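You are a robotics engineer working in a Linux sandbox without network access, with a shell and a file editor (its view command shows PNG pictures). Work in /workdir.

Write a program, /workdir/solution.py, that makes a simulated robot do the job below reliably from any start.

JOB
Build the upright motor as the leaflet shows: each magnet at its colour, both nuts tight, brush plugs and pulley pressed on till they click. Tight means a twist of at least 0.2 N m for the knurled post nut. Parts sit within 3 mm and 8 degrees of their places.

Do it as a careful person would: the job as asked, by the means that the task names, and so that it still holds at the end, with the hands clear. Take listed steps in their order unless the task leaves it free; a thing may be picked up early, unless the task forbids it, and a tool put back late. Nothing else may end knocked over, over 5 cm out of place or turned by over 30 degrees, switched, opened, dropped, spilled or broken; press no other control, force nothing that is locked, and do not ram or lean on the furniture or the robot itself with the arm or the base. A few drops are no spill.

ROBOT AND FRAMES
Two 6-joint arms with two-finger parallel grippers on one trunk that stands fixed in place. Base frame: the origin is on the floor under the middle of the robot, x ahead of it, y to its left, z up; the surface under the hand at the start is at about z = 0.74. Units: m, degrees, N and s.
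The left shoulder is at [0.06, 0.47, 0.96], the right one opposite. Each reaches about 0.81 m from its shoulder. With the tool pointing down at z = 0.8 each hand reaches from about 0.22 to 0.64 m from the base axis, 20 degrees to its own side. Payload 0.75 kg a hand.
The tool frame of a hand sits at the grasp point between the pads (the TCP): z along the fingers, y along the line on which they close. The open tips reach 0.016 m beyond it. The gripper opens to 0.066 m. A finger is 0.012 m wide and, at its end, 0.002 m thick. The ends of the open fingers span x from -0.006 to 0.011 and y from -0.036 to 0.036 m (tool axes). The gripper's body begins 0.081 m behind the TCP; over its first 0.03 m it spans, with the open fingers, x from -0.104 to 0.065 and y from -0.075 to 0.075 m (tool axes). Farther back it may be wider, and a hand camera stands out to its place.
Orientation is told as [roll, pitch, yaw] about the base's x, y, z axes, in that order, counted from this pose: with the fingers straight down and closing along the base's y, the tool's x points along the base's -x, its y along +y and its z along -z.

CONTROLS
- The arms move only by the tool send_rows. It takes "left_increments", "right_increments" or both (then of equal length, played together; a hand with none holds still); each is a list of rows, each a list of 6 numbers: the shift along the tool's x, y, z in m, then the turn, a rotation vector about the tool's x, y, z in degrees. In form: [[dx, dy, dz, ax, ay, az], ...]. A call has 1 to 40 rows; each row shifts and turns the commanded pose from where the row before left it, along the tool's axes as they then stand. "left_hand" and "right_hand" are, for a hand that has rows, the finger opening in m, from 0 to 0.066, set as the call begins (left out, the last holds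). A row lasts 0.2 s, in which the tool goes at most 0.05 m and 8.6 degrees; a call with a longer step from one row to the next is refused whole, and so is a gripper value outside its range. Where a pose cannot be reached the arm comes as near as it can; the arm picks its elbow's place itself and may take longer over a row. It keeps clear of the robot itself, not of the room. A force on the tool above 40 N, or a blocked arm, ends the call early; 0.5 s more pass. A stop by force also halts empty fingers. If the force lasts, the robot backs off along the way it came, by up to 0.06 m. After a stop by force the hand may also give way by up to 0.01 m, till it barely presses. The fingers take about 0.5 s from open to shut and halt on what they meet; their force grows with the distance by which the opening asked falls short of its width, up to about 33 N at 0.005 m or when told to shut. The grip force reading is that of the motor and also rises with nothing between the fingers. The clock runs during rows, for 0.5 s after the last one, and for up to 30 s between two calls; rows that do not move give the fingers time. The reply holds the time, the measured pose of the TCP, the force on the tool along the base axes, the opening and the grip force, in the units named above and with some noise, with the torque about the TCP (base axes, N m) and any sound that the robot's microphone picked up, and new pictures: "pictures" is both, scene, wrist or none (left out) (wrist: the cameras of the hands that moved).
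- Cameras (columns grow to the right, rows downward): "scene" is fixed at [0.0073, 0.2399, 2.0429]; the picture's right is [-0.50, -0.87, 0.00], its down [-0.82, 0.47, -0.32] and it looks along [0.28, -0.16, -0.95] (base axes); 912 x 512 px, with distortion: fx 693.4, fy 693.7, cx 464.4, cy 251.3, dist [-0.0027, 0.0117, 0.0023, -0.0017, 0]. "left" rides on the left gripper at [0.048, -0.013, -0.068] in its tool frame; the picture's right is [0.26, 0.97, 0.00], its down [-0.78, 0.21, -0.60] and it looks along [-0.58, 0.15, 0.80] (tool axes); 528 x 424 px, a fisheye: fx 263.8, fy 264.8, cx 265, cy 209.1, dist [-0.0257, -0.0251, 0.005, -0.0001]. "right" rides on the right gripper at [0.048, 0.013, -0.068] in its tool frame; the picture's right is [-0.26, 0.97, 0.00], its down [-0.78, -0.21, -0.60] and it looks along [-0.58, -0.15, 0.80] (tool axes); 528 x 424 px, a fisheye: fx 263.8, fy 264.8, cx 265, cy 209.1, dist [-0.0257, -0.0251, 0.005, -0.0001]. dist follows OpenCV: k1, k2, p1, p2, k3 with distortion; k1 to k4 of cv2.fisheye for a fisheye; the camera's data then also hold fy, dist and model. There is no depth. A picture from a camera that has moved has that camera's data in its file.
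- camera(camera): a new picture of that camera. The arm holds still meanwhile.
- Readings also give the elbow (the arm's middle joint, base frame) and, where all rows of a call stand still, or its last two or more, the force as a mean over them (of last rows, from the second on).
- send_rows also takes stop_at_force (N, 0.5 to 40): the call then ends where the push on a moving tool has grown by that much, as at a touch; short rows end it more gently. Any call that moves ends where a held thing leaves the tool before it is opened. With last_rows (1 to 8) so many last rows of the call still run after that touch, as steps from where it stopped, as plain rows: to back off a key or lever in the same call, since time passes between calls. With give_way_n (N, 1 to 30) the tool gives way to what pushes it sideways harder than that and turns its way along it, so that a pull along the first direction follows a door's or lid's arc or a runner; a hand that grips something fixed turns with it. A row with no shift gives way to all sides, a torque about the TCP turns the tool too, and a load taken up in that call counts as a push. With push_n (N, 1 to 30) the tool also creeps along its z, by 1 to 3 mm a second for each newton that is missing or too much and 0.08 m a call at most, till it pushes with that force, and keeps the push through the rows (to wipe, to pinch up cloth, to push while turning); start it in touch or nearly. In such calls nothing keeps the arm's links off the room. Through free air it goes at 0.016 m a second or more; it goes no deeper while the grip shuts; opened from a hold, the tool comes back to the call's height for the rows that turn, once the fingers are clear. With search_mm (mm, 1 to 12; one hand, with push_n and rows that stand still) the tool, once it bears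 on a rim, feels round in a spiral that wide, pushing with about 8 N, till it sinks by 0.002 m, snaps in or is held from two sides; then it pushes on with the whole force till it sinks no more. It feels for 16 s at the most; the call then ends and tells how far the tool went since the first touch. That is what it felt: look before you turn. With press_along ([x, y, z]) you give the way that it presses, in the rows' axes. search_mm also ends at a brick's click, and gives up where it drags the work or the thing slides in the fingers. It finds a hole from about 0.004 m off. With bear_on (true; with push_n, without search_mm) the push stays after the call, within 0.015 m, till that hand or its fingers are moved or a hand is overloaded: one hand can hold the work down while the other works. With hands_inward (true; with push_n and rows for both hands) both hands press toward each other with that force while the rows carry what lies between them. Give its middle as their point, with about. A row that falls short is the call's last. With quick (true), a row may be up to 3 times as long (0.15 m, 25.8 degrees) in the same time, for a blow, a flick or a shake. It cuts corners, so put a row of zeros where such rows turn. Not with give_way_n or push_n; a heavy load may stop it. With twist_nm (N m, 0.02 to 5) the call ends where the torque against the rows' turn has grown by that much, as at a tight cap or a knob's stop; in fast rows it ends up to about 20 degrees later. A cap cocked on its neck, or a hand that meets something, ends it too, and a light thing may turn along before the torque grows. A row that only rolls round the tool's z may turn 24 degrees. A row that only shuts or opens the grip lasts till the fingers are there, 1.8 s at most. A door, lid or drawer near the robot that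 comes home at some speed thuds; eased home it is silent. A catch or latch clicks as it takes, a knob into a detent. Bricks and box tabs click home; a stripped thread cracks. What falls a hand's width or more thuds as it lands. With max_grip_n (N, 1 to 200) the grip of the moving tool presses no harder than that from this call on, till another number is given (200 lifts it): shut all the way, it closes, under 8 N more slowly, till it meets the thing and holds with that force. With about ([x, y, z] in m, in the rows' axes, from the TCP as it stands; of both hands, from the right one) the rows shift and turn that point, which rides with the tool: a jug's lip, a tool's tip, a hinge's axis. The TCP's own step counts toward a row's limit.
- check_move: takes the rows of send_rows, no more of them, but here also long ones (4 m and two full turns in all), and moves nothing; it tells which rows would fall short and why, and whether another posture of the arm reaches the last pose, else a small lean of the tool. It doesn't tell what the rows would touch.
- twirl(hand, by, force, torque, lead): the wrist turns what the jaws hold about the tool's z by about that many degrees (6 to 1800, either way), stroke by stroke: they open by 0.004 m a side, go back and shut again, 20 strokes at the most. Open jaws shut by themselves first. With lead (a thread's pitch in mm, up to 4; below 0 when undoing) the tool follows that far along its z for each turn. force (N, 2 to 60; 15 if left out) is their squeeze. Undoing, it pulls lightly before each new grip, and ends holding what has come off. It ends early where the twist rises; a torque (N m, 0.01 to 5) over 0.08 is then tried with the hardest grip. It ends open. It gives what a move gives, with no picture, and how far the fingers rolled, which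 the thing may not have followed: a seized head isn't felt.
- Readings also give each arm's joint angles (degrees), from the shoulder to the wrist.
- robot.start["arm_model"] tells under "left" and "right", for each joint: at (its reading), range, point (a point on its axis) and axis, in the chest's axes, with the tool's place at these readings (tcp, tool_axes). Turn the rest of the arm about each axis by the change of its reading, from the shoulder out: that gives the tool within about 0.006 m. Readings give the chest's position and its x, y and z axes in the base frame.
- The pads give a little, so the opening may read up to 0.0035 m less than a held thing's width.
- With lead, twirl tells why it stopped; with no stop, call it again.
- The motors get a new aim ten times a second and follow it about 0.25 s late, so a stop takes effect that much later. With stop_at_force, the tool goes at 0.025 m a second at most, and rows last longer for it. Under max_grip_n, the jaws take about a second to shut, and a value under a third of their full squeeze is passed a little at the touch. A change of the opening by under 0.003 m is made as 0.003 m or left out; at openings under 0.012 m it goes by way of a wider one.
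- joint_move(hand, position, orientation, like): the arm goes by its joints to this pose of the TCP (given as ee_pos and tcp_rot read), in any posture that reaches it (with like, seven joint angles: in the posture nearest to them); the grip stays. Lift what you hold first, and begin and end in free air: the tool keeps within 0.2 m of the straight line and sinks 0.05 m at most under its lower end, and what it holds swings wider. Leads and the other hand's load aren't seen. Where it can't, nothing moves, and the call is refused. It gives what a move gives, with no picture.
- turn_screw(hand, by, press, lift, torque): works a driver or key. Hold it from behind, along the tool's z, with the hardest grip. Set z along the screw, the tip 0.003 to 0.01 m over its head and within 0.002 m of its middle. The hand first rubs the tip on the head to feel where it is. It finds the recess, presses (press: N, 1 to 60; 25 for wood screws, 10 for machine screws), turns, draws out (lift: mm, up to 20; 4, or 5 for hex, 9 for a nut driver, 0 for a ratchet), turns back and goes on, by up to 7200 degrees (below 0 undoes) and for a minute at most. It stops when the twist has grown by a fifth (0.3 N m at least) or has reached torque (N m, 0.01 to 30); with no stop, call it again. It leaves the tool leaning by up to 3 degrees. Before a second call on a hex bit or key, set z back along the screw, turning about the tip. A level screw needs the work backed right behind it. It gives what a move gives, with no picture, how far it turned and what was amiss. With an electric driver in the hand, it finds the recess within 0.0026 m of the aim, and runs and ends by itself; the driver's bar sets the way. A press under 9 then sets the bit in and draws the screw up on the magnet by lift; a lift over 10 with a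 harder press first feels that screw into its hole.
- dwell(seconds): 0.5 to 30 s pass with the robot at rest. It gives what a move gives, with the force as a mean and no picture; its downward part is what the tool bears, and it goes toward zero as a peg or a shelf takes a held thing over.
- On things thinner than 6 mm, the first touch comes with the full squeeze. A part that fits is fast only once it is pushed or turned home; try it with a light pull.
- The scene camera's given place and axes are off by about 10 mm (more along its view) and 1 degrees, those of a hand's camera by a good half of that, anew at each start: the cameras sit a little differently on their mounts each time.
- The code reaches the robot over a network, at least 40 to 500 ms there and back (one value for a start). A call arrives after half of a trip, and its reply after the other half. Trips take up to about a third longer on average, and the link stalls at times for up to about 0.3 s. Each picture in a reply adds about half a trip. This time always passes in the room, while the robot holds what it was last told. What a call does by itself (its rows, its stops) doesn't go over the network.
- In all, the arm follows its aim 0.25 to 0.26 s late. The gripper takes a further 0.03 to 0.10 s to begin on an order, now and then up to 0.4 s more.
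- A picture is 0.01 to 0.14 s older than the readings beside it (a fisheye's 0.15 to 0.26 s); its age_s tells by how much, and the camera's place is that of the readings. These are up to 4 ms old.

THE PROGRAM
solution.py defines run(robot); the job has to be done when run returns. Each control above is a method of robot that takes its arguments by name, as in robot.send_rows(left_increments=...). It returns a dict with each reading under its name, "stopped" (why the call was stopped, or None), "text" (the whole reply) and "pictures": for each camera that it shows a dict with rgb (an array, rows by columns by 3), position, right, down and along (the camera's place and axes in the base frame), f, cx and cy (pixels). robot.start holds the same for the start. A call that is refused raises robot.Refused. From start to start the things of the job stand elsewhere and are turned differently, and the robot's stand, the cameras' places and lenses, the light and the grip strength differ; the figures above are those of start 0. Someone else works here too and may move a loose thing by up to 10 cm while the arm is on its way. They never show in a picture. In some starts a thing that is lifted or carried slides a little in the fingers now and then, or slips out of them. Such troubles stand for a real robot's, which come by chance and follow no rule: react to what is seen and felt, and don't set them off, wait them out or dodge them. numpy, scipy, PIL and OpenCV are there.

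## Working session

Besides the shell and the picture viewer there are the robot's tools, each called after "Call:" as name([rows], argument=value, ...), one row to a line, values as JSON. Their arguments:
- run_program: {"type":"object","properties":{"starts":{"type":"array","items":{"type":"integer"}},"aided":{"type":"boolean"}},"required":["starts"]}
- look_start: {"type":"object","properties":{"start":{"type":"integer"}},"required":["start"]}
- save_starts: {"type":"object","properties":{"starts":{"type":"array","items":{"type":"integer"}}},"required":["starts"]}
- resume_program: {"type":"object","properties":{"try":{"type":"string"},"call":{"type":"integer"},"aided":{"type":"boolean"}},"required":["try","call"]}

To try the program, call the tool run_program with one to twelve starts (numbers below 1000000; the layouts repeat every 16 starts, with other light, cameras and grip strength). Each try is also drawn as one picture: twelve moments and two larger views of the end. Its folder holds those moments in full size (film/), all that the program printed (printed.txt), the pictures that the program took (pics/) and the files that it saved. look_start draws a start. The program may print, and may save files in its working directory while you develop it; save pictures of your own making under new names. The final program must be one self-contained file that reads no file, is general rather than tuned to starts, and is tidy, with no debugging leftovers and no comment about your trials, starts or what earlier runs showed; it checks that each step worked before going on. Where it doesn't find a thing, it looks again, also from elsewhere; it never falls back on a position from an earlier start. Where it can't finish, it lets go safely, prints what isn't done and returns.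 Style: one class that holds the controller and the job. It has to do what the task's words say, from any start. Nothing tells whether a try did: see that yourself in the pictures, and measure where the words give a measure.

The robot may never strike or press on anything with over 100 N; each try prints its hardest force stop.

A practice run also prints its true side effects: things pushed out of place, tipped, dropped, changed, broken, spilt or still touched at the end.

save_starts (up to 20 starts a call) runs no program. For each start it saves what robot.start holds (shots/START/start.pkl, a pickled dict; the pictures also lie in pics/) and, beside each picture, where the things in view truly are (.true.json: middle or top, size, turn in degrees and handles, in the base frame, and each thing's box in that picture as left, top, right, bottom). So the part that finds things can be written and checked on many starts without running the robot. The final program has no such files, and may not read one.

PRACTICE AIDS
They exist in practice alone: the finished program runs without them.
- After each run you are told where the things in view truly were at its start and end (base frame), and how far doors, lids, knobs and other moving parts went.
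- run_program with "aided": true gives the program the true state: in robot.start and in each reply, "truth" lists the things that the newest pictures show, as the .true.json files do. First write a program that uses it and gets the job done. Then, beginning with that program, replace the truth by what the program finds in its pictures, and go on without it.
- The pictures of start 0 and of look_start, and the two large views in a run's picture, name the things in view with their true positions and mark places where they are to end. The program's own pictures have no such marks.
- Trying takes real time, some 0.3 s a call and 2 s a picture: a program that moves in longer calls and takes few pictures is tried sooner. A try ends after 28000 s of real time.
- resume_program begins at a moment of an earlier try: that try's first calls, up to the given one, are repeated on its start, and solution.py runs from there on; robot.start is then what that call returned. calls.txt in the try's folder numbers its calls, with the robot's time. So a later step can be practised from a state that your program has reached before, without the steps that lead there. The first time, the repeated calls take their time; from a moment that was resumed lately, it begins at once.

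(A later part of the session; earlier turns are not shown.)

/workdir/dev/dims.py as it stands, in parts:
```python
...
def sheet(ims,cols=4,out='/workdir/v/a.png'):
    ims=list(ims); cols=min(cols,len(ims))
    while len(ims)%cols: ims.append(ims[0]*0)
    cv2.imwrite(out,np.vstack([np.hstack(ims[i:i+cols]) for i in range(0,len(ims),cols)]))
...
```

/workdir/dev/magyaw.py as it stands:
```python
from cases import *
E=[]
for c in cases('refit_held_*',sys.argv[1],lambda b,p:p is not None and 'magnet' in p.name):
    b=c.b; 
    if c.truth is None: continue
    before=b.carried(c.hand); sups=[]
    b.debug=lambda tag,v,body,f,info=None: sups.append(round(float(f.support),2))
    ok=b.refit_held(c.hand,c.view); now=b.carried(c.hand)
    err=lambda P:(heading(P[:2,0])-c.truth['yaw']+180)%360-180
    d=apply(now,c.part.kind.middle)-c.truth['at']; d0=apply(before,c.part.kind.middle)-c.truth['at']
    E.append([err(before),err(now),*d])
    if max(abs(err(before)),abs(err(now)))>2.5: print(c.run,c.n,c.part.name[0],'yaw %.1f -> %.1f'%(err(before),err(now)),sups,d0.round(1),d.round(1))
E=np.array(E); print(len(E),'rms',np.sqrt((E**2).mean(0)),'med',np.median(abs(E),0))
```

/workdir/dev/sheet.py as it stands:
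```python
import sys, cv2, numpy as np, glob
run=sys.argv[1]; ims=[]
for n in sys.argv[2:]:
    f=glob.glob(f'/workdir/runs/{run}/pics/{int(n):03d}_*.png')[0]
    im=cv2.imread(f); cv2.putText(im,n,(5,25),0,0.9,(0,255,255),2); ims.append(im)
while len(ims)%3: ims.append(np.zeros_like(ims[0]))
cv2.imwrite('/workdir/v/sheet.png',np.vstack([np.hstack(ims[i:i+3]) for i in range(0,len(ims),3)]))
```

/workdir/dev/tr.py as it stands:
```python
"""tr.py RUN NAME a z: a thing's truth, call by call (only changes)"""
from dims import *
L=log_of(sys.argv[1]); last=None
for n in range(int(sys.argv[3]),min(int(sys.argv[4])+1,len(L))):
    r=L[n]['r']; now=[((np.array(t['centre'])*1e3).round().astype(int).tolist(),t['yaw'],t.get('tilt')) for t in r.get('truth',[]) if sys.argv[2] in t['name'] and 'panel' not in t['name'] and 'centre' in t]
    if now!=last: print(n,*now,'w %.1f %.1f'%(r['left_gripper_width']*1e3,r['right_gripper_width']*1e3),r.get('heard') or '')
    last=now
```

```bash
cd /workdir && ./py dev/fake.py 3 2>&1 | tail -3; cp dev/wrapper.py solution.py
cat src/a_geometry.py src/b_shapes.py
```

```text
The motor is built.
time 1022.0000000000016 calls 417
calls 416 time 1022 /tmp/tmpye1hftff
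"""Builds the upright motor. Lengths are in mm and angles in degrees; poses are 4 x 4 matrices."""
from functools import cache
from itertools import product
from types import SimpleNamespace as Record

import cv2
import numpy as np
from scipy.optimize import least_squares
from scipy.spatial import ConvexHull, Delaunay, KDTree
from scipy.spatial.transform import Rotation

# ------------------------------------------------------------------ poses and arm kinematics

HANDS = {'left': 1, 'right': -1}
UPPER_ARM, ELBOW_BEND = np.hypot(300, 60), np.degrees(np.arctan2(60, 300))
FOREARM, WRIST_TO_TCP = 300.0, 199.7
POINTING_DOWN = np.diag([-1.0, 1, -1, 1])


def shift(x=0.0, y=0.0, z=0.0):
    pose = np.eye(4)
    pose[:3, 3] = x, y, z
    return pose


def turn(axis, angle):
    i, j = {'x': (1, 2), 'y': (2, 0), 'z': (0, 1)}[axis]
    pose = np.eye(4)
    pose[i, i] = pose[j, j] = np.cos(np.radians(angle))
    pose[j, i] = np.sin(np.radians(angle))
    pose[i, j] = -pose[j, i]
    return pose


def from_six(six):
    """Pose from a shift and a rotation vector."""
    pose = shift(*six[:3])
    pose[:3, :3] = cv2.Rodrigues(np.radians(np.asarray(six[3:], float)))[0]
    return pose


def to_six(pose):
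    return np.r_[pose[:3, 3], Rotation.from_matrix(pose[:3, :3]).as_rotvec(degrees=True)]


def invert(pose):
    result = np.eye(4)
    result[:3, :3] = pose[:3, :3].T
    result[:3, 3] = -pose[:3, 3] @ pose[:3, :3]
    return result


def apply(pose, points):
    return np.asarray(points, float) @ pose[:3, :3].T + pose[:3, 3]


def blend(a, b, share):
    """The pose that lies a share of the straight way from a to b."""
    return a @ from_six(share * to_six(invert(a) @ b))


def length(vectors):
    return np.linalg.norm(vectors, axis=-1)


def heading(vector):
    return np.degrees(np.arctan2(vector[1], vector[0]))


def wrap(angle):
    return (angle + 180) % 360 - 180


def tilt(pose):
    return np.degrees(np.arccos(np.clip(pose[2, 2], -1, 1)))


def lattice(spans, steps):
    axes = [np.arange(-(span // step), span // step + 1) * step for span, step in zip(spans, steps)]
    return np.stack([a.ravel() for a in np.meshgrid(*axes, indexing='ij')], 1)


def forward(shoulder, q):
    """Tool pose for the joint angles waist, shoulder, elbow, forearm roll, wrist pitch, wrist roll."""
    return (shift(*shoulder) @ turn('z', q[0]) @ turn('y', q[1]) @ shift(60, 0, 300) @ turn('y', q[2] - 90)
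            @ shift(FOREARM) @ turn('x', q[3]) @ turn('y', q[4]) @ turn('x', q[5]) @ shift(WRIST_TO_TCP)
            @ turn('y', 90))


def joints(shoulder, tool):
    """Joint angles for one tool pose or an array of them; out of reach the elbow comes out straight."""
    wrist = tool[..., :3, 3] - WRIST_TO_TCP * tool[..., :3, 2] - shoulder
    waist = np.arctan2(wrist[..., 1], wrist[..., 0])
    bend = np.arccos(np.clip((length(wrist) ** 2 - UPPER_ARM ** 2 - FOREARM ** 2) / (2 * UPPER_ARM * FOREARM), -1, 1))
    rise = (np.arctan2(wrist[..., 2], length(wrist[..., :2]))
            + np.arctan2(FOREARM * np.sin(bend), UPPER_ARM + FOREARM * np.cos(bend)))
    c, s, cd, sd = np.cos(waist), np.sin(waist), np.cos(bend - rise), np.sin(bend - rise)
    forearm = np.stack([np.stack(row, -1) for row in ((c * cd, s * cd, -sd), (-s, c, 0 * c), (c * sd, s * sd, cd))], -2)
    w = forearm @ tool[..., :3, :3]
    q = np.degrees(np.stack([waist, np.pi / 2 - rise, bend, np.arctan2(w[..., 1, 2], -w[..., 2, 2]),
                             np.arccos(np.clip(w[..., 0, 2], -1, 1)), np.arctan2(w[..., 0, 1], -w[..., 0, 0])], -1))
    return q + [0, -ELBOW_BEND, ELBOW_BEND, 0, 0, 0]


# ------------------------------------------------------------------ shapes
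# A body is a list of solids. Edges are rows of point, tangent and weight.

def arc_edge(at, radius, z, step, start=0, end=360):
    count = max(int(np.radians(end - start) * round(radius) / step), 3 if end - start < 360 else 14)
    a = np.radians(start + (end - start) * (np.arange(count) + 0.5) / count)
    return np.c_[at[0] + radius * np.cos(a), at[1] + radius * np.sin(a), z + 0 * a, -np.sin(a), np.cos(a), 0 * a]


def line_edge(a, b, step):
    a, way = np.array(a, float), np.subtract(b, a)
    count = max(int(round(length(way)) / step), 1)
    return np.c_[a + np.outer((np.arange(count) + 0.5) / count, way), np.tile(way / (length(way) + 1e-9), (count, 1))]


def polar(radius, angle):
    return radius * np.array([np.cos(np.radians(angle)), np.sin(np.radians(angle))])


def prism(radius, low, high, at=(0, 0), half=None, bore=0, holes=(), arc=None, edges='top bottom sides',
          step=1.5, weight=1.0, vivid=False):
    """An upright cylinder, tube or piece of a tube; with half, a box whose corners have that radius.

    A vivid one is made out by its hue rather than by light and shade.
    """
    at = np.array(at, float)
    core = np.zeros(2) if half is None else np.subtract(half, radius)
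    start, end = arc or (0, 360)
    if half is None:
        corners = [(at, start, end)]
    else:
        corners = [(at + core * np.sign(polar(1, a + 45)), a, a + 90) for a in (0, 90, 180, 270)]

    def rim(z, with_holes):
        parts = [arc_edge(centre, radius, z, step, a, b) for centre, a, b in corners if radius > 1]
        if half is not None:
            parts += [line_edge([*(corners[i - 1][0] + polar(radius, a)), z], [*(centre + polar(radius, a)), z], step)
                      for i, (centre, a, _) in enumerate(corners)]
        if bore and (with_holes or bore > 10):
            parts.append(arc_edge(at, bore, z, step, start, end))
        parts += [line_edge([*(at + polar(bore, a)), z], [*(at + polar(radius, a)), z], step) for a in arc or ()]
        return parts + [arc_edge((x, y), r, z, 1.2) for x, y, r in holes if with_holes]

    lines = [np.zeros((0, 6))]
    lines += rim(high, True) if 'top' in edges else []
    lines += rim(low, 'hole' in edges) if 'bottom' in edges else []
    if 'sides' in edges:
        lines += [line_edge([*(at + polar(r, a)), low], [*(at + polar(r, a)), high], step)
                  for a in arc or () for r in (bore, radius)]
    lines = np.vstack(lines)
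    skin = np.vstack(rim(0, False))[::max(round(2.5 / step), 1), :3]
    skin = np.vstack([skin + [0, 0, z] for z in np.linspace(low, high, int((high - low) / 4) + 2)])
    solid = Record(planes=None, radius=radius, low=low, high=high, at=at, core=core, bore=bore, holes=holes, arc=arc,
                   corners=corners if 'sides' in edges else [], step=step, weight=weight, vivid=vivid,
                   lines=np.c_[lines, np.full(len(lines), weight)])
    lid = lattice(core + radius, (5, 5))
    lid = lid[within(solid, lid, 0)] + at
    solid.skin = np.vstack([skin, np.c_[lid, np.full(len(lid), high)]])
    return solid


def convex(vertices, lines=()):
    lines = np.vstack([np.zeros((0, 6)), *lines])
    return Record(planes=np.unique(ConvexHull(vertices).equations.round(6), axis=0), skin=np.array(vertices, float),
                  corners=[], vivid=False, lines=np.c_[lines, np.ones(len(lines))])


def placed(solid, pose):
    """A whole prism at a pose that is turned about z by right angles only."""
    def flat(x, y):
        return apply(pose, [x, y, 0])[:2]

    yaw, lines = heading(pose[:2, 0]), solid.lines
    return Record(**vars(solid) | dict(
        at=flat(*solid.at), core=np.abs(pose[:2, :2] @ solid.core), low=solid.low + pose[2, 3], high=solid.high + pose[2, 3],
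        holes=[(*flat(x, y), r) for x, y, r in solid.holes], corners=[(flat(*at), a + yaw, b + yaw) for at, a, b in solid.corners],
        skin=apply(pose, solid.skin), lines=np.c_[apply(pose, lines[:, :3]), lines[:, 3:6] @ pose[:3, :3].T, lines[:, 6]]))


def within(solid, points, pad):
    """Which points, given from a prism's axis, lie in its cross-section."""
    inside = length(np.maximum(np.abs(points) - solid.core, 0)) < solid.radius + pad
    if solid.bore:
        inside &= length(points) > solid.bore - pad
    for x, y, r in solid.holes:
        inside &= length(points + solid.at - (x, y)) > r - pad
    if solid.arc:
        off = wrap(np.degrees(np.arctan2(points[..., 1], points[..., 0])) - sum(solid.arc) / 2)
        inside &= np.abs(off) < (solid.arc[1] - solid.arc[0]) / 2 + np.degrees(pad / solid.radius)
    return inside


def outline(body, eye):
    """A body's edges, with the outlines that its round sides have from the eye."""
    found = []
    for solid in body:
        found.append(solid.lines)
        for centre, start, end in solid.corners:
            way = eye[:2] - centre
            if length(way) > 1.05 * solid.radius:
                for side in (1, -1):
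                    angle = heading(way) + side * np.degrees(np.arccos(solid.radius / length(way)))
                    if (angle - start) % 360 <= end - start:
                        point = centre + polar(solid.radius, angle)
                        line = line_edge([*point, solid.low], [*point, solid.high], solid.step)
                        found.append(np.c_[line, np.full(len(line), solid.weight)])
    return np.vstack(found)


def hidden(body, points, eye, pad=-0.15):
    """Which points have a solid of the body between them and the eye."""
    result = np.zeros(len(points), bool)
    way = eye - points
    rise, run = np.where(np.abs(way[:, 2]) < 1e-6, 1e-6, way[:, 2]), length(way[:, :2]) ** 2 + 1e-9
    for solid in body:
        if solid.planes is not None:
            rate = way @ solid.planes[:, :3].T
            t = (pad - points @ solid.planes[:, :3].T - solid.planes[:, 3]) / np.where(np.abs(rate) < 1e-9, 1e-9, rate)
            result |= np.where(rate < 0, t, 0).max(1).clip(0) < np.where(rate >= 0, t, 1).min(1).clip(None, 1)
        elif solid.high - solid.low > 0.35:
            origin = points[:, :2] - solid.at
            b = (origin * way[:, :2]).sum(1)
            square = b * b - run * (length(origin) ** 2 - (length(solid.core) + solid.radius + pad) ** 2)
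            root = np.sqrt(np.maximum(square, 0))
            low, high = (solid.low - pad - points[:, 2]) / rise, (solid.high + pad - points[:, 2]) / rise
            enter = np.maximum(np.maximum((-b - root) / run, np.minimum(low, high)), 0)
            leave = np.minimum(np.minimum((-b + root) / run, np.maximum(low, high)), 1)
            i = np.flatnonzero((square > 0) & (leave > enter) & ~result)
            if len(i):
                t = enter[i, None] + (leave - enter)[i, None] * np.linspace(0.01, 0.99, 14)
                result[i] = within(solid, origin[i, None] + t[..., None] * way[i, None, :2], pad).any(1)
    return result


def skin_of(body):
    return np.vstack([solid.skin for solid in body])


def finger(side):
    """One finger, with its inner face at y = 0."""
    def mirrored(points):
        return np.array(points, float) * [1, side, 1]

    a, b, c, d, e = mirrored([(-1.53, -0.06, 16), (8.13, -0.06, 16), (8.13, 2.22, 16), (-23.55, 6.09, -44),
                              (16.12, 19.55, -24)])
    lines = [line_edge(a + (b - a) * 0.12, b + (a - b) * 0.12, 0.85), line_edge(a + (d - a) * 0.02, d, 1.55),
             line_edge(c + (e - c) * 0.03, e, 1.4)]
    blade = [(x, y, 16) for x in (-1.53, 8.13) for y in (-0.06, 2.22)]
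    blade += [(x, y, -64) for x in (-30.9, 24.1) for y in (8.1, 36.9)]
    root = [(x, y, z) for x, z in ((17.5, -36), (25.5, -41), (31.5, -46), (33.5, -56), (31.5, -70), (0, -80),
                                   (-34.5, -80), (-28.5, -58)) for y in (7, 9 - z / 2)]
    return [convex(mirrored(blade), lines), convex(mirrored(root))]


FINGERS = {side: finger(side) for side in (1, -1)}


def fingers(opening):
    body = []
    for side, solids in FINGERS.items():
        offset = np.array([0, side * opening / 2, 0])
        for solid in solids:
            planes = solid.planes.copy()
            planes[:, 3] -= planes[:, :3] @ offset
            body.append(Record(planes=planes, skin=solid.skin + offset, corners=[], vivid=False,
                               lines=solid.lines + [*offset, 0, 0, 0, 0]))
    return body


HOUSING = [convex([(x, side * y, z) for x, y, z in corners for side in (1, -1)]) for corners in (
    [(side * x, y, z) for side in (1, -1) for x, y in ((23, 75), (34, 20)) for z in (-75, -95)],
    [(-20, 15, -100), (-103, 23, -93), (-113, 23, -120), (-70, 23, -140), (-20, 15, -135)],
    [(30, 25, -72), (52, 25, -65), (64, 25, -76), (60, 25, -90), (30, 25, -90)],
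    [(x, 32, z) for x in (-30, 30) for z in range(-95, -231, -27)])]
HOUSING_CORNERS = skin_of(HOUSING)

PLATE_TOP, POST_Y, POST_TOP, STUD_TOP = 14.0, 46.0, 74.5, 92.0
FOOT_FACE = [prism(7, 5, 10, half=(45.1, 65.1), step=3, weight=0.4),
             prism(0, 14, 14.1, at=(-37.05, 0), half=(4.7, 26.2), edges='top', step=2),
             prism(25.1, 14, 14.4, edges='top'),
             *[prism(5.9, 14, 14.1, at=(-25.05, y), half=(10.9, 10.9), edges='top', step=2) for y in (45.4, -45.4)]]
FOOT = [*FOOT_FACE,
        prism(7, 9, 13.9, half=(42, 62), edges='', step=3),
        prism(7.6, 14.4, 23.5, bore=3.2, edges='top sides'),
        prism(19, 14.4, 22.6, bore=16.45, edges='top', weight=0.5),
        *[prism(24.4, 14.4, 22.6, bore=19, arc=(a - 38, a + 38), edges='top', weight=0.5) for a in (0, 180)],
        *[prism(4.84, 14, POST_TOP, at=(0, y), step=2) for y in (POST_Y, -POST_Y)],
        *[prism(2.96, POST_TOP, 90.8, at=(0, y), edges='top sides') for y in (POST_Y, -POST_Y)]]
```

Call:
run_program(starts=[208,209,210,211,212,213,214,215], aided=true)

```text
start 208: the program ran to its end; ended at 1412 s after 535 calls; force stops 0; side effects: none; picture: runs/048_start208/film.png
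truly, at the start (base frame, m): steel yoke ring middle [0.431, 0.235, 0.756], turned 164.0 degrees; red magnet middle [0.285, 0.132, 0.759], turned 174.0 degrees; blue magnet middle [0.29, 0.217, 0.759], turned -110.0 degrees; copper armature middle [0.4, -0.154, 0.789], turned 65.0 degrees; white thrust collar middle [0.383, -0.101, 0.744], turned -161.0 degrees; brown bearing bridge middle [0.582, 0.254, 0.744], turned -86.0 degrees; knurled post nut middle [0.24, -0.024, 0.746], turned -50.0 degrees; knurled post nut middle [0.289, -0.122, 0.746], turned 43.0 degrees; black brush plug middle [0.552, 0.074, 0.746], turned 16.0 degrees; black brush plug middle [0.405, -0.055, 0.746], turned 123.0 degrees; yellow drive pulley middle [0.454, -0.107, 0.746], turned -49.0 degrees; motor foot middle [0.4, 0.06, 0.786], turned -90.0 degrees; blue mailer right inner wall middle [0.377, 0.386, 0.741], turned to 0.0 degrees (shut 90.0, open 0.0); blue mailer right wall top middle [0.377, 0.42, 0.741], turned to 0.0 degrees (shut 90.0, open 0.0); drilled parts block middle [0.535, -0.04, 0.751], turned -90.0 degrees; blue mailer right outer wall middle [0.377, 0.455, 0.741], turned to 0.0 degrees (shut 90.0, open 0.0)
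truly, at the end (base frame, m): steel yoke ring middle [0.397, 0.061, 0.77], turned 134.0 degrees; red magnet middle [0.398, 0.078, 0.776], turned 87.0 degrees; blue magnet middle [0.397, 0.042, 0.776], turned -90.0 degrees; copper armature middle [0.397, 0.061, 0.804], turned 47.0 degrees; brown bearing bridge middle [0.397, 0.061, 0.819], turned -91.0 degrees; knurled post nut middle [0.398, 0.106, 0.829], turned -72.0 degrees; knurled post nut middle [0.396, 0.014, 0.829], turned 95.0 degrees; black brush plug middle [0.397, 0.046, 0.822], turned 96.0 degrees; black brush plug middle [0.397, 0.075, 0.822], turned -91.0 degrees; yellow drive pulley middle [0.397, 0.061, 0.846], turned 26.0 degrees; blue mailer right front ear middle [0.285, 0.463, 0.741], turned to -0.0 degrees (shut 90.0, open 0.0); blue mailer right wall top middle [0.377, 0.42, 0.741], turned to 0.0 degrees (shut 90.0, open 0.0); blue mailer right outer wall middle [0.377, 0.455, 0.741], turned to 0.0 degrees (shut 90.0, open 0.0); blue mailer right inner wall middle [0.377, 0.386, 0.741], turned to 0.0 degrees (shut 90.0, open 0.0); blue mailer right back ear middle [0.469, 0.463, 0.741], turned to 0.0 degrees (shut 90.0, open 0.0); blue mailer front wall middle [0.284, 0.595, 0.741], turned to 0.0 degrees (shut 90.0, open 0.0)
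truly, parts that move: blue mailer right inner wall turns from 90 (shut) to 0 (open) degrees: 0 at the start, 0 to 0 on the way, 0 at the end; blue mailer right wall top turns from 90 (shut) to 0 (open) degrees: 0 at the start, 0 to 0 on the way, 0 at the end; blue mailer right outer wall turns from 90 (shut) to 0 (open) degrees: 0 at the start, 0 to 0 on the way, 0 at the end; blue mailer right front ear turns from 90 (shut) to 0 (open) degrees: -0 at the start, -0 to -0 on the way, -0 at the end; blue mailer right back ear turns from 90 (shut) to 0 (open) degrees: 0 at the start, 0 to 0 on the way, 0 at the end; blue mailer right lid wing turns from 90 (shut) to 0 (open) degrees: 0 at the start, 0 to 0 on the way, 0 at the end; blue mailer front wall turns from 90 (shut) to 0 (open) degrees: 0 at the start, 0 to 0 on the way, 0 at the end
The motor is built.
time 1411.8 calls 536

start 209: the program ran to its end; ended at 1855 s after 642 calls; force stops 0; side effects: none; picture: runs/048_start209/film.png
truly, at the start (base frame, m): steel yoke ring middle [0.58, 0.232, 0.756], turned 121.0 degrees; red magnet middle [0.427, 0.123, 0.759], turned -6.0 degrees; blue magnet middle [0.359, 0.124, 0.759], turned -163.0 degrees; copper armature middle [0.626, 0.103, 0.789], turned 138.0 degrees; white thrust collar middle [0.402, -0.092, 0.744], turned 176.0 degrees; brown bearing bridge middle [0.342, 0.006, 0.744], turned -86.0 degrees; knurled post nut middle [0.345, -0.098, 0.746], turned 29.0 degrees; knurled post nut middle [0.385, -0.148, 0.746], turned -160.0 degrees; black brush plug middle [0.605, -0.185, 0.746], turned -48.0 degrees; black brush plug middle [0.459, -0.092, 0.746], turned 155.0 degrees; yellow drive pulley middle [0.556, -0.091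, 0.746], turned -134.0 degrees; motor foot middle [0.5, 0.01, 0.786], turned -90.0 degrees; blue mailer right inner wall middle [0.477, 0.336, 0.741], turned to 0.0 degrees (shut 90.0, open 0.0); drilled parts block middle [0.635, -0.09, 0.751], turned -90.0 degrees; blue mailer right wall top middle [0.477, 0.37, 0.741], turned to 0.0 degrees (shut 90.0, open 0.0); blue mailer right front ear middle [0.385, 0.413, 0.741], turned to -0.0 degrees (shut 90.0, open 0.0)
truly, at the end (base frame, m): steel yoke ring middle [0.496, 0.01, 0.77], turned 95.0 degrees; red magnet middle [0.496, 0.028, 0.776], turned 93.0 degrees; blue magnet middle [0.497, -0.009, 0.776], turned -86.0 degrees; copper armature middle [0.497, 0.01, 0.804], turned 96.0 degrees; brown bearing bridge middle [0.497, 0.01, 0.819], turned -91.0 degrees; knurled post nut middle [0.497, 0.055, 0.829], turned 51.0 degrees; knurled post nut middle [0.496, -0.037, 0.829], turned -104.0 degrees; black brush plug middle [0.497, 0.024, 0.822], turned -102.0 degrees; blue mailer front wall middle [0.384, 0.545, 0.741], turned to 0.0 degrees (shut 90.0, open 0.0); blue mailer right outer wall middle [0.477, 0.405, 0.741], turned to 0.0 degrees (shut 90.0, open 0.0); blue mailer right wall top middle [0.477, 0.37, 0.741], turned to 0.0 degrees (shut 90.0, open 0.0); blue mailer right inner wall middle [0.477, 0.336, 0.741], turned to 0.0 degrees (shut 90.0, open 0.0); blue mailer middle [0.477, 0.545, 0.741], turned -90.0 degrees; blue mailer left front ear middle [0.385, 0.678, 0.741], turned to -0.0 degrees (shut 90.0, open 0.0); blue mailer right back ear middle [0.569, 0.413, 0.741], turned to 0.0 degrees (shut 90.0, open 0.0); blue mailer back wall middle [0.57, 0.545, 0.741], turned to -0.0 degrees (shut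 90.0, open 0.0)
truly, parts that move: blue mailer right inner wall turns from 90 (shut) to 0 (open) degrees: 0 at the start, 0 to 0 on the way, 0 at the end; blue mailer right wall top turns from 90 (shut) to 0 (open) degrees: 0 at the start, 0 to 0 on the way, 0 at the end; blue mailer right front ear turns from 90 (shut) to 0 (open) degrees: -0 at the start, -0 to -0 on the way, -0 at the end; blue mailer front wall turns from 90 (shut) to 0 (open) degrees: 0 at the start, 0 to 0 on the way, 0 at the end; blue mailer right outer wall turns from 90 (shut) to 0 (open) degrees: 0 at the start, 0 to 0 on the way, 0 at the end; blue mailer right back ear turns from 90 (shut) to 0 (open) degrees: 0 at the start, 0 to 0 on the way, 0 at the end; blue mailer right lid wing turns from 90 (shut) to 0 (open) degrees: 0 at the start, 0 to 0 on the way, 0 at the end; blue mailer left front ear turns from 90 (shut) to 0 (open) degrees: -0 at the start, -0 to -0 on the way, -0 at the end
blue magnet: the blue magnet has turned between the fingers
right nut: the right nut is not between the fingers any more
The motor is built.
time 1854.9 calls 643

start 210: the program ran to its end; ended at 1403 s after 531 calls; force stops 0; side effects: none; picture: runs/048_start210/film.png
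truly, at the start (base frame, m): steel yoke ring middle [0.55, 0.206, 0.756], turned -104.0 degrees; red magnet middle [0.357, 0.3, 0.759], turned 123.0 degrees; blue magnet middle [0.364, 0.117, 0.759], turned -16.0 degrees; copper armature middle [0.424, -0.112, 0.789], turned -26.0 degrees; white thrust collar middle [0.36, 0.066, 0.744], turned -133.0 degrees; brown bearing bridge middle [0.466, 0.306, 0.744], turned -100.0 degrees; knurled post nut middle [0.305, -0.003, 0.746], turned 36.0 degrees; knurled post nut middle [0.435, -0.025, 0.746], turned 57.0 degrees; black brush plug middle [0.555, 0.101, 0.746], turned 16.0 degrees; black brush plug middle [0.551, -0.062, 0.746], turned 14.0 degrees; yellow drive pulley middle [0.489, -0.112, 0.746], turned 71.0 degrees; motor foot middle [0.45, 0.11, 0.786], turned -90.0 degrees; blue mailer right inner wall middle [0.427, 0.436, 0.741], turned to 0.0 degrees (shut 90.0, open 0.0); blue mailer right wall top middle [0.427, 0.47, 0.741], turned to 0.0 degrees (shut 90.0, open 0.0); drilled parts block middle [0.585, 0.01, 0.751], turned -90.0 degrees; blue mailer right outer wall middle [0.427, 0.505, 0.741], turned to 0.0 degrees (shut 90.0, open 0.0)
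truly, at the end (base frame, m): steel yoke ring middle [0.447, 0.111, 0.77], turned -134.0 degrees; red magnet middle [0.447, 0.13, 0.776], turned 86.0 degrees; blue magnet middle [0.448, 0.091, 0.776], turned -88.0 degrees; copper armature middle [0.447, 0.11, 0.804], turned -70.0 degrees; brown bearing bridge middle [0.447, 0.11, 0.819], turned -91.0 degrees; knurled post nut middle [0.448, 0.156, 0.829], turned 47.0 degrees; knurled post nut middle [0.447, 0.064, 0.829], turned 66.0 degrees; black brush plug middle [0.448, 0.124, 0.822], turned -122.0 degrees; black brush plug middle [0.447, 0.095, 0.822], turned -103.0 degrees; yellow drive pulley middle [0.447, 0.11, 0.846], turned 99.0 degrees; blue mailer right front ear middle [0.335, 0.513, 0.741], turned to -0.0 degrees (shut 90.0, open 0.0); blue mailer right inner wall middle [0.427, 0.436, 0.741], turned to 0.0 degrees (shut 90.0, open 0.0); blue mailer right wall top middle [0.427, 0.47, 0.741], turned to 0.0 degrees (shut 90.0, open 0.0); blue mailer right outer wall middle [0.427, 0.505, 0.741], turned to 0.0 degrees (shut 90.0, open 0.0); blue mailer front wall middle [0.334, 0.645, 0.741], turned to 0.0 degrees (shut 90.0, open 0.0); blue mailer right back ear middle [0.519, 0.513, 0.741], turned to 0.0 degrees (shut 90.0, open 0.0)
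truly, parts that move: blue mailer right inner wall turns from 90 (shut) to 0 (open) degrees: 0 at the start, 0 to 0 on the way, 0 at the end; blue mailer right wall top turns from 90 (shut) to 0 (open) degrees: 0 at the start, 0 to 0 on the way, 0 at the end; blue mailer right outer wall turns from 90 (shut) to 0 (open) degrees: 0 at the start, 0 to 0 on the way, 0 at the end; blue mailer right front ear turns from 90 (shut) to 0 (open) degrees: -0 at the start, -0 to -0 on the way, -0 at the end; blue mailer front wall turns from 90 (shut) to 0 (open) degrees: 0 at the start, 0 to 0 on the way, 0 at the end; blue mailer right back ear turns from 90 (shut) to 0 (open) degrees: 0 at the start, 0 to 0 on the way, 0 at the end; blue mailer right lid wing turns from 90 (shut) to 0 (open) degrees: 0 at the start, 0 to 0 on the way, 0 at the end
The motor is built.
time 1402.4 calls 532

start 211: the program ran to its end; ended at 1752 s after 615 calls; force stops 0; side effects: none; picture: runs/048_start211/film.png
truly, at the start (base frame, m): steel yoke ring middle [0.33, 0.095, 0.756], turned 106.0 degrees; red magnet middle [0.369, 0.251, 0.759], turned -68.0 degrees; blue magnet middle [0.432, 0.161, 0.759], turned -71.0 degrees; copper armature middle [0.427, 0.267, 0.789], turned -91.0 degrees; white thrust collar middle [0.32, 0.011, 0.744], turned -51.0 degrees; brown bearing bridge middle [0.568, 0.235, 0.744], turned -121.0 degrees; knurled post nut middle [0.388, -0.074, 0.746], turned 125.0 degrees; knurled post nut middle [0.337, -0.056, 0.746], turned -14.0 degrees; black brush plug middle [0.512, -0.05, 0.746], turned 151.0 degrees; black brush plug middle [0.47, -0.067, 0.746], turned -77.0 degrees; yellow drive pulley middle [0.339, -0.154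, 0.746], turned -6.0 degrees; motor foot middle [0.45, 0.06, 0.786], turned -90.0 degrees; drilled parts block middle [0.552, -0.028, 0.751], turned -82.0 degrees; blue mailer right inner wall middle [0.427, 0.386, 0.741], turned to 0.0 degrees (shut 90.0, open 0.0); blue mailer right wall top middle [0.427, 0.42, 0.741], turned to 0.0 degrees (shut 90.0, open 0.0); blue mailer right front ear middle [0.335, 0.463, 0.741], turned to -0.0 degrees (shut 90.0, open 0.0)
truly, at the end (base frame, m): steel yoke ring middle [0.447, 0.06, 0.77], turned 110.0 degrees; red magnet middle [0.448, 0.08, 0.776], turned 86.0 degrees; blue magnet middle [0.448, 0.04, 0.776], turned -89.0 degrees; copper armature middle [0.447, 0.06, 0.804], turned -10.0 degrees; brown bearing bridge middle [0.448, 0.06, 0.819], turned 89.0 degrees; knurled post nut middle [0.449, 0.106, 0.829], turned 131.0 degrees; knurled post nut middle [0.447, 0.014, 0.829], turned -9.0 degrees; black brush plug middle [0.448, 0.075, 0.822], turned -135.0 degrees; black brush plug middle [0.448, 0.046, 0.822], turned 104.0 degrees; yellow drive pulley middle [0.447, 0.06, 0.846], turned -156.0 degrees; blue mailer right front ear middle [0.335, 0.463, 0.741], turned to -0.0 degrees (shut 90.0, open 0.0); blue mailer right wall top middle [0.427, 0.42, 0.741], turned to 0.0 degrees (shut 90.0, open 0.0); blue mailer right inner wall middle [0.427, 0.386, 0.741], turned to 0.0 degrees (shut 90.0, open 0.0); blue mailer right outer wall middle [0.427, 0.455, 0.741], turned to 0.0 degrees (shut 90.0, open 0.0); blue mailer front wall middle [0.334, 0.595, 0.741], turned to 0.0 degrees (shut 90.0, open 0.0); blue mailer middle [0.427, 0.595, 0.741], turned -90.0 degrees
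truly, parts that move: blue mailer right inner wall turns from 90 (shut) to 0 (open) degrees: 0 at the start, 0 to 0 on the way, 0 at the end; blue mailer right wall top turns from 90 (shut) to 0 (open) degrees: 0 at the start, 0 to 0 on the way, 0 at the end; blue mailer right front ear turns from 90 (shut) to 0 (open) degrees: -0 at the start, -0 to -0 on the way, -0 at the end; blue mailer right outer wall turns from 90 (shut) to 0 (open) degrees: 0 at the start, 0 to 0 on the way, 0 at the end; blue mailer front wall turns from 90 (shut) to 0 (open) degrees: 0 at the start, 0 to 0 on the way, 0 at the end; blue mailer right back ear turns from 90 (shut) to 0 (open) degrees: 0 at the start, 0 to 0 on the way, 0 at the end; blue mailer right lid wing turns from 90 (shut) to 0 (open) degrees: 0 at the start, 0 to 0 on the way, 0 at the end
armature: the armature is not between the fingers any more
collar: the collar is not where it was
The motor is built.
time 1751.7 calls 616

start 212: the program ran to its end; ended at 1531 s after 562 calls; force stops 0; side effects: none; picture: runs/048_start212/film.png
truly, at the start (base frame, m): steel yoke ring middle [0.342, 0.388, 0.756], turned 135.0 degrees; red magnet middle [0.299, 0.183, 0.759], turned -119.0 degrees; blue magnet middle [0.353, 0.193, 0.759], turned -15.0 degrees; copper armature middle [0.557, 0.293, 0.789], turned 120.0 degrees; white thrust collar middle [0.563, 0.118, 0.744], turned 3.0 degrees; brown bearing bridge middle [0.448, 0.234, 0.744], turned -172.0 degrees; knurled post nut middle [0.303, 0.067, 0.746], turned 91.0 degrees; knurled post nut middle [0.381, -0.017, 0.746], turned 111.0 degrees; black brush plug middle [0.512, -0.035, 0.746], turned -60.0 degrees; black brush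 plug middle [0.529, 0.071, 0.746], turned 76.0 degrees; yellow drive pulley middle [0.391, -0.082, 0.746], turned 170.0 degrees; motor foot middle [0.45, 0.11, 0.786], turned -90.0 degrees; blue mailer right inner wall middle [0.427, 0.436, 0.741], turned to 0.0 degrees (shut 90.0, open 0.0); blue mailer right wall top middle [0.427, 0.47, 0.741], turned to 0.0 degrees (shut 90.0, open 0.0); drilled parts block middle [0.585, 0.01, 0.751], turned -90.0 degrees; blue mailer right outer wall middle [0.427, 0.505, 0.741], turned to 0.0 degrees (shut 90.0, open 0.0)
truly, at the end (base frame, m): steel yoke ring middle [0.446, 0.111, 0.77], turned 88.0 degrees; red magnet middle [0.446, 0.129, 0.776], turned 90.0 degrees; blue magnet middle [0.446, 0.092, 0.776], turned -89.0 degrees; copper armature middle [0.447, 0.11, 0.804], turned 40.0 degrees; brown bearing bridge middle [0.447, 0.111, 0.819], turned 89.0 degrees; knurled post nut middle [0.446, 0.065, 0.829], turned 101.0 degrees; knurled post nut middle [0.448, 0.157, 0.829], turned 122.0 degrees; black brush plug middle [0.447, 0.096, 0.822], turned 104.0 degrees; black brush plug middle [0.447, 0.125, 0.822], turned -116.0 degrees; yellow drive pulley middle [0.447, 0.11, 0.846], turned 154.0 degrees; blue mailer right front ear middle [0.335, 0.513, 0.741], turned to -0.0 degrees (shut 90.0, open 0.0); blue mailer right inner wall middle [0.427, 0.436, 0.741], turned to 0.0 degrees (shut 90.0, open 0.0); blue mailer front wall middle [0.334, 0.645, 0.741], turned to 0.0 degrees (shut 90.0, open 0.0); blue mailer right back ear middle [0.519, 0.513, 0.741], turned to 0.0 degrees (shut 90.0, open 0.0); blue mailer middle [0.427, 0.645, 0.741], turned -90.0 degrees; yellow panel plug middle [0.59, -0.452, 0.746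], turned -90.0 degrees
truly, parts that move: blue mailer right inner wall turns from 90 (shut) to 0 (open) degrees: 0 at the start, 0 to 0 on the way, 0 at the end; blue mailer right wall top turns from 90 (shut) to 0 (open) degrees: 0 at the start, 0 to 0 on the way, 0 at the end; blue mailer right outer wall turns from 90 (shut) to 0 (open) degrees: 0 at the start, 0 to 0 on the way, 0 at the end; blue mailer right front ear turns from 90 (shut) to 0 (open) degrees: -0 at the start, -0 to -0 on the way, -0 at the end; blue mailer front wall turns from 90 (shut) to 0 (open) degrees: 0 at the start, 0 to 0 on the way, 0 at the end; blue mailer right back ear turns from 90 (shut) to 0 (open) degrees: 0 at the start, 0 to 0 on the way, 0 at the end; blue mailer right lid wing turns from 90 (shut) to 0 (open) degrees: 0 at the start, 0 to 0 on the way, 0 at the end
bridge: the bridge is not where it was
The motor is built.
time 1530.8 calls 563

start 213: the program ran to its end; ended at 1554 s after 594 calls; force stops 0; side effects: none; picture: runs/048_start213/film.png
truly, at the start (base frame, m): steel yoke ring middle [0.315, 0.086, 0.756], turned -136.0 degrees; red magnet middle [0.4, 0.181, 0.759], turned 157.0 degrees; blue magnet middle [0.31, 0.249, 0.759], turned 80.0 degrees; copper armature middle [0.519, 0.176, 0.789], turned -31.0 degrees; white thrust collar middle [0.394, -0.099, 0.744], turned 106.0 degrees; brown bearing bridge middle [0.489, 0.278, 0.744], turned -129.0 degrees; knurled post nut middle [0.31, -0.062, 0.746], turned 48.0 degrees; knurled post nut middle [0.493, -0.061, 0.746], turned -22.0 degrees; black brush plug middle [0.466, -0.117, 0.746], turned -9.0 degrees; black brush plug middle [0.516, -0.149, 0.746],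 turned -168.0 degrees; yellow drive pulley middle [0.404, -0.147, 0.746], turned -28.0 degrees; motor foot middle [0.45, 0.06, 0.786], turned -90.0 degrees; drilled parts block middle [0.585, -0.04, 0.751], turned -90.0 degrees; blue mailer right inner wall middle [0.427, 0.386, 0.741], turned to 0.0 degrees (shut 90.0, open 0.0); blue mailer right wall top middle [0.427, 0.42, 0.741], turned to 0.0 degrees (shut 90.0, open 0.0); blue mailer right front ear middle [0.335, 0.463, 0.741], turned to -0.0 degrees (shut 90.0, open 0.0)
truly, at the end (base frame, m): steel yoke ring middle [0.447, 0.062, 0.77], turned -134.0 degrees; red magnet middle [0.446, 0.081, 0.776], turned 92.0 degrees; blue magnet middle [0.447, 0.044, 0.776], turned -91.0 degrees; copper armature middle [0.448, 0.062, 0.804], turned -90.0 degrees; brown bearing bridge middle [0.447, 0.061, 0.819], turned 88.0 degrees; knurled post nut middle [0.449, 0.108, 0.829], turned 67.0 degrees; knurled post nut middle [0.446, 0.016, 0.829], turned -59.0 degrees; black brush plug middle [0.447, 0.047, 0.822], turned -92.0 degrees; black brush plug middle [0.448, 0.076, 0.822], turned -79.0 degrees; yellow drive pulley middle [0.448, 0.062, 0.846], turned -120.0 degrees; blue mailer right front ear middle [0.335, 0.463, 0.741], turned to -0.0 degrees (shut 90.0, open 0.0); blue mailer right wall top middle [0.427, 0.42, 0.741], turned to 0.0 degrees (shut 90.0, open 0.0); blue mailer right inner wall middle [0.427, 0.386, 0.741], turned to 0.0 degrees (shut 90.0, open 0.0); blue mailer right outer wall middle [0.427, 0.455, 0.741], turned to 0.0 degrees (shut 90.0, open 0.0); blue mailer front wall middle [0.334, 0.595, 0.741], turned to 0.0 degrees (shut 90.0, open 0.0); blue mailer middle [0.427, 0.595, 0.741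], turned -90.0 degrees
truly, parts that move: blue mailer right inner wall turns from 90 (shut) to 0 (open) degrees: 0 at the start, 0 to 0 on the way, 0 at the end; blue mailer right wall top turns from 90 (shut) to 0 (open) degrees: 0 at the start, 0 to 0 on the way, 0 at the end; blue mailer right front ear turns from 90 (shut) to 0 (open) degrees: -0 at the start, -0 to -0 on the way, -0 at the end; blue mailer right outer wall turns from 90 (shut) to 0 (open) degrees: 0 at the start, 0 to 0 on the way, 0 at the end; blue mailer front wall turns from 90 (shut) to 0 (open) degrees: 0 at the start, 0 to 0 on the way, 0 at the end; blue mailer right back ear turns from 90 (shut) to 0 (open) degrees: 0 at the start, 0 to 0 on the way, 0 at the end; blue mailer right lid wing turns from 90 (shut) to 0 (open) degrees: 0 at the start, 0 to 0 on the way, 0 at the end
The motor is built.
time 1554.2 calls 595

start 214: the program ran to its end; ended at 1731 s after 616 calls; force stops 0; side effects: none; picture: runs/048_start214/film.png
truly, at the start (base frame, m): steel yoke ring middle [0.375, 0.202, 0.756], turned 168.0 degrees; red magnet middle [0.296, 0.258, 0.759], turned 122.0 degrees; blue magnet middle [0.421, 0.132, 0.759], turned 69.0 degrees; copper armature middle [0.36, -0.117, 0.789], turned 151.0 degrees; white thrust collar middle [0.515, 0.066, 0.744], turned -172.0 degrees; brown bearing bridge middle [0.523, 0.164, 0.744], turned -3.0 degrees; knurled post nut middle [0.245, 0.004, 0.746], turned -140.0 degrees; knurled post nut middle [0.284, -0.075, 0.746], turned -77.0 degrees; black brush plug middle [0.413, -0.095, 0.746], turned 73.0 degrees; black brush plug middle [0.453, -0.175, 0.746], turned 152.0 degrees; yellow drive pulley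 middle [0.38, -0.207, 0.746], turned -143.0 degrees; motor foot middle [0.4, 0.01, 0.786], turned -90.0 degrees; blue mailer right inner wall middle [0.377, 0.336, 0.741], turned to 0.0 degrees (shut 90.0, open 0.0); drilled parts block middle [0.535, -0.09, 0.751], turned -90.0 degrees; blue mailer right wall top middle [0.377, 0.37, 0.741], turned to 0.0 degrees (shut 90.0, open 0.0); blue mailer right outer wall middle [0.377, 0.405, 0.741], turned to 0.0 degrees (shut 90.0, open 0.0)
truly, at the end (base frame, m): steel yoke ring middle [0.399, 0.01, 0.77], turned 153.0 degrees; red magnet middle [0.399, 0.029, 0.776], turned 88.0 degrees; blue magnet middle [0.399, -0.008, 0.776], turned -92.0 degrees; copper armature middle [0.399, 0.01, 0.804], turned -179.0 degrees; brown bearing bridge middle [0.4, 0.01, 0.819], turned -90.0 degrees; knurled post nut middle [0.4, 0.056, 0.829], turned 121.0 degrees; knurled post nut middle [0.399, -0.036, 0.829], turned -98.0 degrees; black brush plug middle [0.4, -0.005, 0.822], turned -105.0 degrees; black brush plug middle [0.4, 0.024, 0.822], turned -74.0 degrees; yellow drive pulley middle [0.399, 0.01, 0.846], turned -54.0 degrees; blue mailer right front ear middle [0.285, 0.413, 0.741], turned to -0.0 degrees (shut 90.0, open 0.0); blue mailer right outer wall middle [0.377, 0.405, 0.741], turned to 0.0 degrees (shut 90.0, open 0.0); blue mailer right wall top middle [0.377, 0.37, 0.741], turned to 0.0 degrees (shut 90.0, open 0.0); blue mailer right inner wall middle [0.377, 0.336, 0.741], turned to 0.0 degrees (shut 90.0, open 0.0); blue mailer front wall middle [0.284, 0.545, 0.741], turned to 0.0 degrees (shut 90.0, open 0.0); blue mailer middle [0.377, 0.545, 0.741], turned -90.0 degrees
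truly, parts that move: blue mailer right inner wall turns from 90 (shut) to 0 (open) degrees: 0 at the start, 0 to 0 on the way, 0 at the end; blue mailer right wall top turns from 90 (shut) to 0 (open) degrees: 0 at the start, 0 to 0 on the way, 0 at the end; blue mailer right outer wall turns from 90 (shut) to 0 (open) degrees: 0 at the start, 0 to 0 on the way, 0 at the end; blue mailer right front ear turns from 90 (shut) to 0 (open) degrees: -0 at the start, -0 to -0 on the way, -0 at the end; blue mailer front wall turns from 90 (shut) to 0 (open) degrees: 0 at the start, 0 to 0 on the way, 0 at the end; blue mailer right back ear turns from 90 (shut) to 0 (open) degrees: 0 at the start, 0 to 0 on the way, 0 at the end; blue mailer right lid wing turns from 90 (shut) to 0 (open) degrees: 0 at the start, 0 to 0 on the way, 0 at the end
red magnet: the red magnet has turned between the fingers
red magnet: the red magnet has turned between the fingers
red magnet: the red magnet has turned between the fingers
left nut: the left nut is not between the fingers any more
left plug: the right plug is not where it was
The motor is built.
time 1730.8 calls 617

start 215: the program ran to its end; ended at 1684 s after 606 calls; force stops 0; side effects: none; picture: runs/048_start215/film.png
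truly, at the start (base frame, m): steel yoke ring middle [0.29, -0.111, 0.756], turned -84.0 degrees; red magnet middle [0.34, 0.04, 0.759], turned 112.0 degrees; blue magnet middle [0.307, 0.086, 0.759], turned 60.0 degrees; copper armature middle [0.567, -0.31, 0.789], turned -177.0 degrees; white thrust collar middle [0.585, -0.041, 0.744], turned -95.0 degrees; brown bearing bridge middle [0.493, 0.092, 0.744], turned -93.0 degrees; knurled post nut middle [0.368, -0.209, 0.746], turned -73.0 degrees; knurled post nut middle [0.286, -0.245, 0.746], turned 156.0 degrees; black brush plug middle [0.568, -0.084, 0.746], turned -121.0 degrees; black brush plug middle [0.444, -0.195, 0.746], turned -99.0 degrees; yellow drive pulley middle [0.384, -0.293, 0.746], turned -133.0 degrees; motor foot middle [0.4, -0.09, 0.786], turned -90.0 degrees; blue mailer right inner wall middle [0.377, 0.236, 0.741], turned to 0.0 degrees (shut 90.0, open 0.0); blue mailer right wall top middle [0.377, 0.27, 0.741], turned to 0.0 degrees (shut 90.0, open 0.0); drilled parts block middle [0.535, -0.19, 0.751], turned -90.0 degrees; blue mailer right outer wall middle [0.377, 0.305, 0.741], turned to 0.0 degrees (shut 90.0, open 0.0)
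truly, at the end (base frame, m): steel yoke ring middle [0.399, -0.09, 0.77], turned -84.0 degrees; red magnet middle [0.4, -0.071, 0.776], turned 86.0 degrees; blue magnet middle [0.4, -0.108, 0.776], turned -87.0 degrees; copper armature middle [0.399, -0.09, 0.804], turned -55.0 degrees; brown bearing bridge middle [0.399, -0.09, 0.819], turned -90.0 degrees; knurled post nut middle [0.399, -0.044, 0.829], turned -81.0 degrees; knurled post nut middle [0.4, -0.136, 0.829], turned 140.0 degrees; black brush plug middle [0.399, -0.076, 0.822], turned -78.0 degrees; black brush plug middle [0.399, -0.105, 0.822], turned 77.0 degrees; yellow drive pulley middle [0.399, -0.09, 0.846], turned -119.0 degrees; blue mailer front wall middle [0.284, 0.445, 0.741], turned to 0.0 degrees (shut 90.0, open 0.0); blue mailer middle [0.377, 0.445, 0.741], turned -90.0 degrees; blue mailer right front ear middle [0.285, 0.313, 0.741], turned to -0.0 degrees (shut 90.0, open 0.0); blue mailer right outer wall middle [0.377, 0.305, 0.741], turned to 0.0 degrees (shut 90.0, open 0.0); blue mailer left front ear middle [0.285, 0.577, 0.741], turned to -0.0 degrees (shut 90.0, open 0.0); blue mailer right wall top middle [0.377, 0.27, 0.741], turned to 0.0 degrees (shut 90.0, open 0.0)
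truly, parts that move: blue mailer right inner wall turns from 90 (shut) to 0 (open) degrees: 0 at the start, 0 to 0 on the way, 0 at the end; blue mailer right wall top turns from 90 (shut) to 0 (open) degrees: 0 at the start, 0 to 0 on the way, 0 at the end; blue mailer right outer wall turns from 90 (shut) to 0 (open) degrees: 0 at the start, 0 to 0 on the way, 0 at the end; blue mailer right front ear turns from 90 (shut) to 0 (open) degrees: -0 at the start, -0 to -0 on the way, -0 at the end; blue mailer front wall turns from 90 (shut) to 0 (open) degrees: 0 at the start, 0 to 0 on the way, 0 at the end; blue mailer left front ear turns from 90 (shut) to 0 (open) degrees: -0 at the start, -0 to -0 on the way, -0 at the end; blue mailer right back ear turns from 90 (shut) to 0 (open) degrees: 0 at the start, 0 to 0 on the way, 0 at the end; blue mailer right lid wing turns from 90 (shut) to 0 (open) degrees: 0 at the start, 0 to 0 on the way, 0 at the end
armature: the armature has turned between the fingers
The motor is built.
time 1683.6 calls 607
```

```bash
cd /workdir; cp -r src src_048; grep DONE runs/048_start209/debug.txt | tail -3 | cut -c1-200; grep -E "route red|held|MISHAP|shut|DONE r" runs/048_start214/debug.txt | awk '/DONE ring/{f=1} f; /DONE red/{exit}' | sed 's/  */ /g; s/\[ /[/g; s/ \]/]/g' | cut -c1-120;  ./py dev/tr.py 048_start214 'red magnet' 66 135 | awk '{printf "%s; ", $0}' | sed 's/ 66.[01] ;/;/g; s/[][(),]//g' | cut -c1-2200
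```

```text
580 DONE left plug t=1705 [('black bru', [605, -185, 746], -48.0, 90), ('black bru', [497, 24, 822], -102.0, 0), ('motor foo', [496, 9, 786], -90.0, 0)]
612 DONE right plug t=1780 [('black bru', [497, -4, 822], -80.0, 0), ('black bru', [497, 24, 822], -102.0, 0), ('motor foo', [496, 9, 786], -90.0, 0)]
640 DONE pulley t=1843 [('yellow dr', [497, 10, 846], -136.0, 0), ('motor foo', [496, 9, 786], -90.0, 0)]
68 DONE ring t=234 [('steel yok', [400, 10, 770], 153.0, 0), ('brown bea', [523, 164, 744], -3.0, 0), ('motor foo', [400
68 route red magnet [('l', 1.6), ('l', 3.2)] 10.0 3.02 36.8
76 shut 35.3 32.8 [1.0, -0.5, 7.2]
78 held sup 0.80 n 109 [0.03 0.04 -0. 0.11 -0. 0.12] loose [0.04 0.04 0.11] slide -0.0 False
83 held sup 0.78 n 111 [0.14 -0.05 0. 5.29 -0.01 6.45] loose [0.2 -0.02 0.46] slide -0.0 False
83 MISHAP the red magnet has turned between the fingers
86 held sup 0.80 n 111 [-0.04 -0.08 0. -0.07 -0.01 -0.12] loose [0.08 -0.02 0.8] slide -0.0 False
90 route red magnet [('l', 3.1), ('l', 3.9)] 10.0 3.02 36.8
98 shut 35.3 32.6 [1.2, -0.9, 7.2]
100 held sup 0.86 n 119 [-0.03 0.05 0. -0. -0.01 -0.42] loose [-0.04 0.04 -0.11] slide 0.0 False
104 held sup 0.71 n 121 [0.23 -0.08 0. -2.24 0.02 -6.88] loose [0.22 -0.09 -0.18] slide -0.0 False
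104 MISHAP the red magnet has turned between the fingers
107 held sup 0.86 n 119 [-0.01 0.15 0. 0.11 0.01 -0.16] loose [-0.03 0.14 -0.11] slide 0.0 False
111 route red magnet [('l', 0.5), ('l', 3.3)] 20.0 6.98 36.8
118 shut 35.3 33.1 [-1.5, 1.5, 2.0]
120 held sup 0.85 n 90 [0.15 0.1 0. -0.5 0.02 -6.77] loose [0.14 0.1 -0.19] slide -0.0 False
124 held sup 0.79 n 89 [-0.01 -0.13 -0. 0.03 0.01 0.19] loose [-0.01 -0.13 0.12] slide 0.0 False
130 held sup 0.85 n 89 [0.01 0.01 -0. -0.03 0.01 -0.11] loose [0.02 0.02 0.19] slide -0.0 False
130 MISHAP the red magnet has turned between the fingers
133 held sup 0.80 n 89 [-0.05 0.17 0. 0.33 0.01 -0.28] loose [-0.05 0.17 -0.1] slide 0.0 False
137 route red magnet [('l', 1.0), ('l', 4.8)] 30.0 17.0 36.8
144 shut 35.3 33.3 [2.1, -2.4, 5.6]
146 held sup 0.78 n 75 [0.4 0.02 0. 0.49 0. -0.4] loose [0.39 -0.03 -0.64] slide 0.0 False
151 held sup 0.68 n 77 [-0.07 -0.05 0. -0.64 0. 0.07] loose [-0.08 -0.08 -0.16] slide 0.0 False
154 held sup 0.73 n 75 [-0.01 -0.1 0. 0.93 0. -0.31] loose [-0.02 -0.15 -0.15] slide 0.0 False
167 DONE red magnet t=497 [('red magne', [400, 29, 776], 88.0, 0), ('blue magn', [421, 132, 759], 69.0, 0), ('motor foo'
66 296 258 759 122.0 0 w 66.0; 76 296 258 760 122.0 0 w 35.3; 77 290 263 782 122.0 1 w 35.3; 79 394 80 913 98.0 10 w 35.3; 80 405 23 828 82.0 12 w 35.0; 81 401 25 813 81.0 13 w 35.0; 82 400 22 820 81.0 12 w 35.0; 84 337 198 907 113.0 3 w 35.0; 85 299 254 787 123.0 1 w 35.0; 86 299 255 787 123.0 1 w 35.0; 87 296 257 768 122.0 1 w 35.0; 88 296 258 760 122.0 0 w 35.0; 89 296 258 759 122.0 0 w 62.9; 98 298 258 760 123.0 0 w 35.3; 99 290 263 780 122.0 2 w 35.3; 101 397 76 913 99.0 10 w 35.3; 102 403 21 828 97.0 12 w 35.0; 103 401 23 819 97.0 13 w 35.0; 105 345 162 894 -21.0 7 w 35.0; 106 314 216 788 -61.0 1 w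 35.0; 108 310 219 767 -60.0 0 w 35.0; 109 311 221 760 -61.0 1 w 35.0; 110 311 222 759 -61.0 0 w 63.2; 118 310 221 760 -61.0 0 w 35.3; 119 306 226 781 -54.0 2 w 35.0; 120 307 226 781 -54.0 2 w 35.0; 121 398 38 891 81.0 14 w 35.0; 122 404 23 829 90.0 12 w 35.0; 123 401 24 819 90.0 13 w 35.0; 124 400 24 818 90.0 13 w 35.0; 125 401 23 814 90.0 13 w 35.0; 126 401 22 813 90.0 13 w 35.0; 127 398 22 811 90.0 12 w 35.0; 128 399 22 810 90.0 12 w 35.0; 129 399 22 811 90.0 12 w 35.0; 131 312 220 887 -60.0 1 w 35.0; 132 314 219 788 -61.0 1 w 35.0; 134 311 223 767 -57.0 1 w 34.7; 135 311 223 760 -57.0 1 w 34.7; 
```

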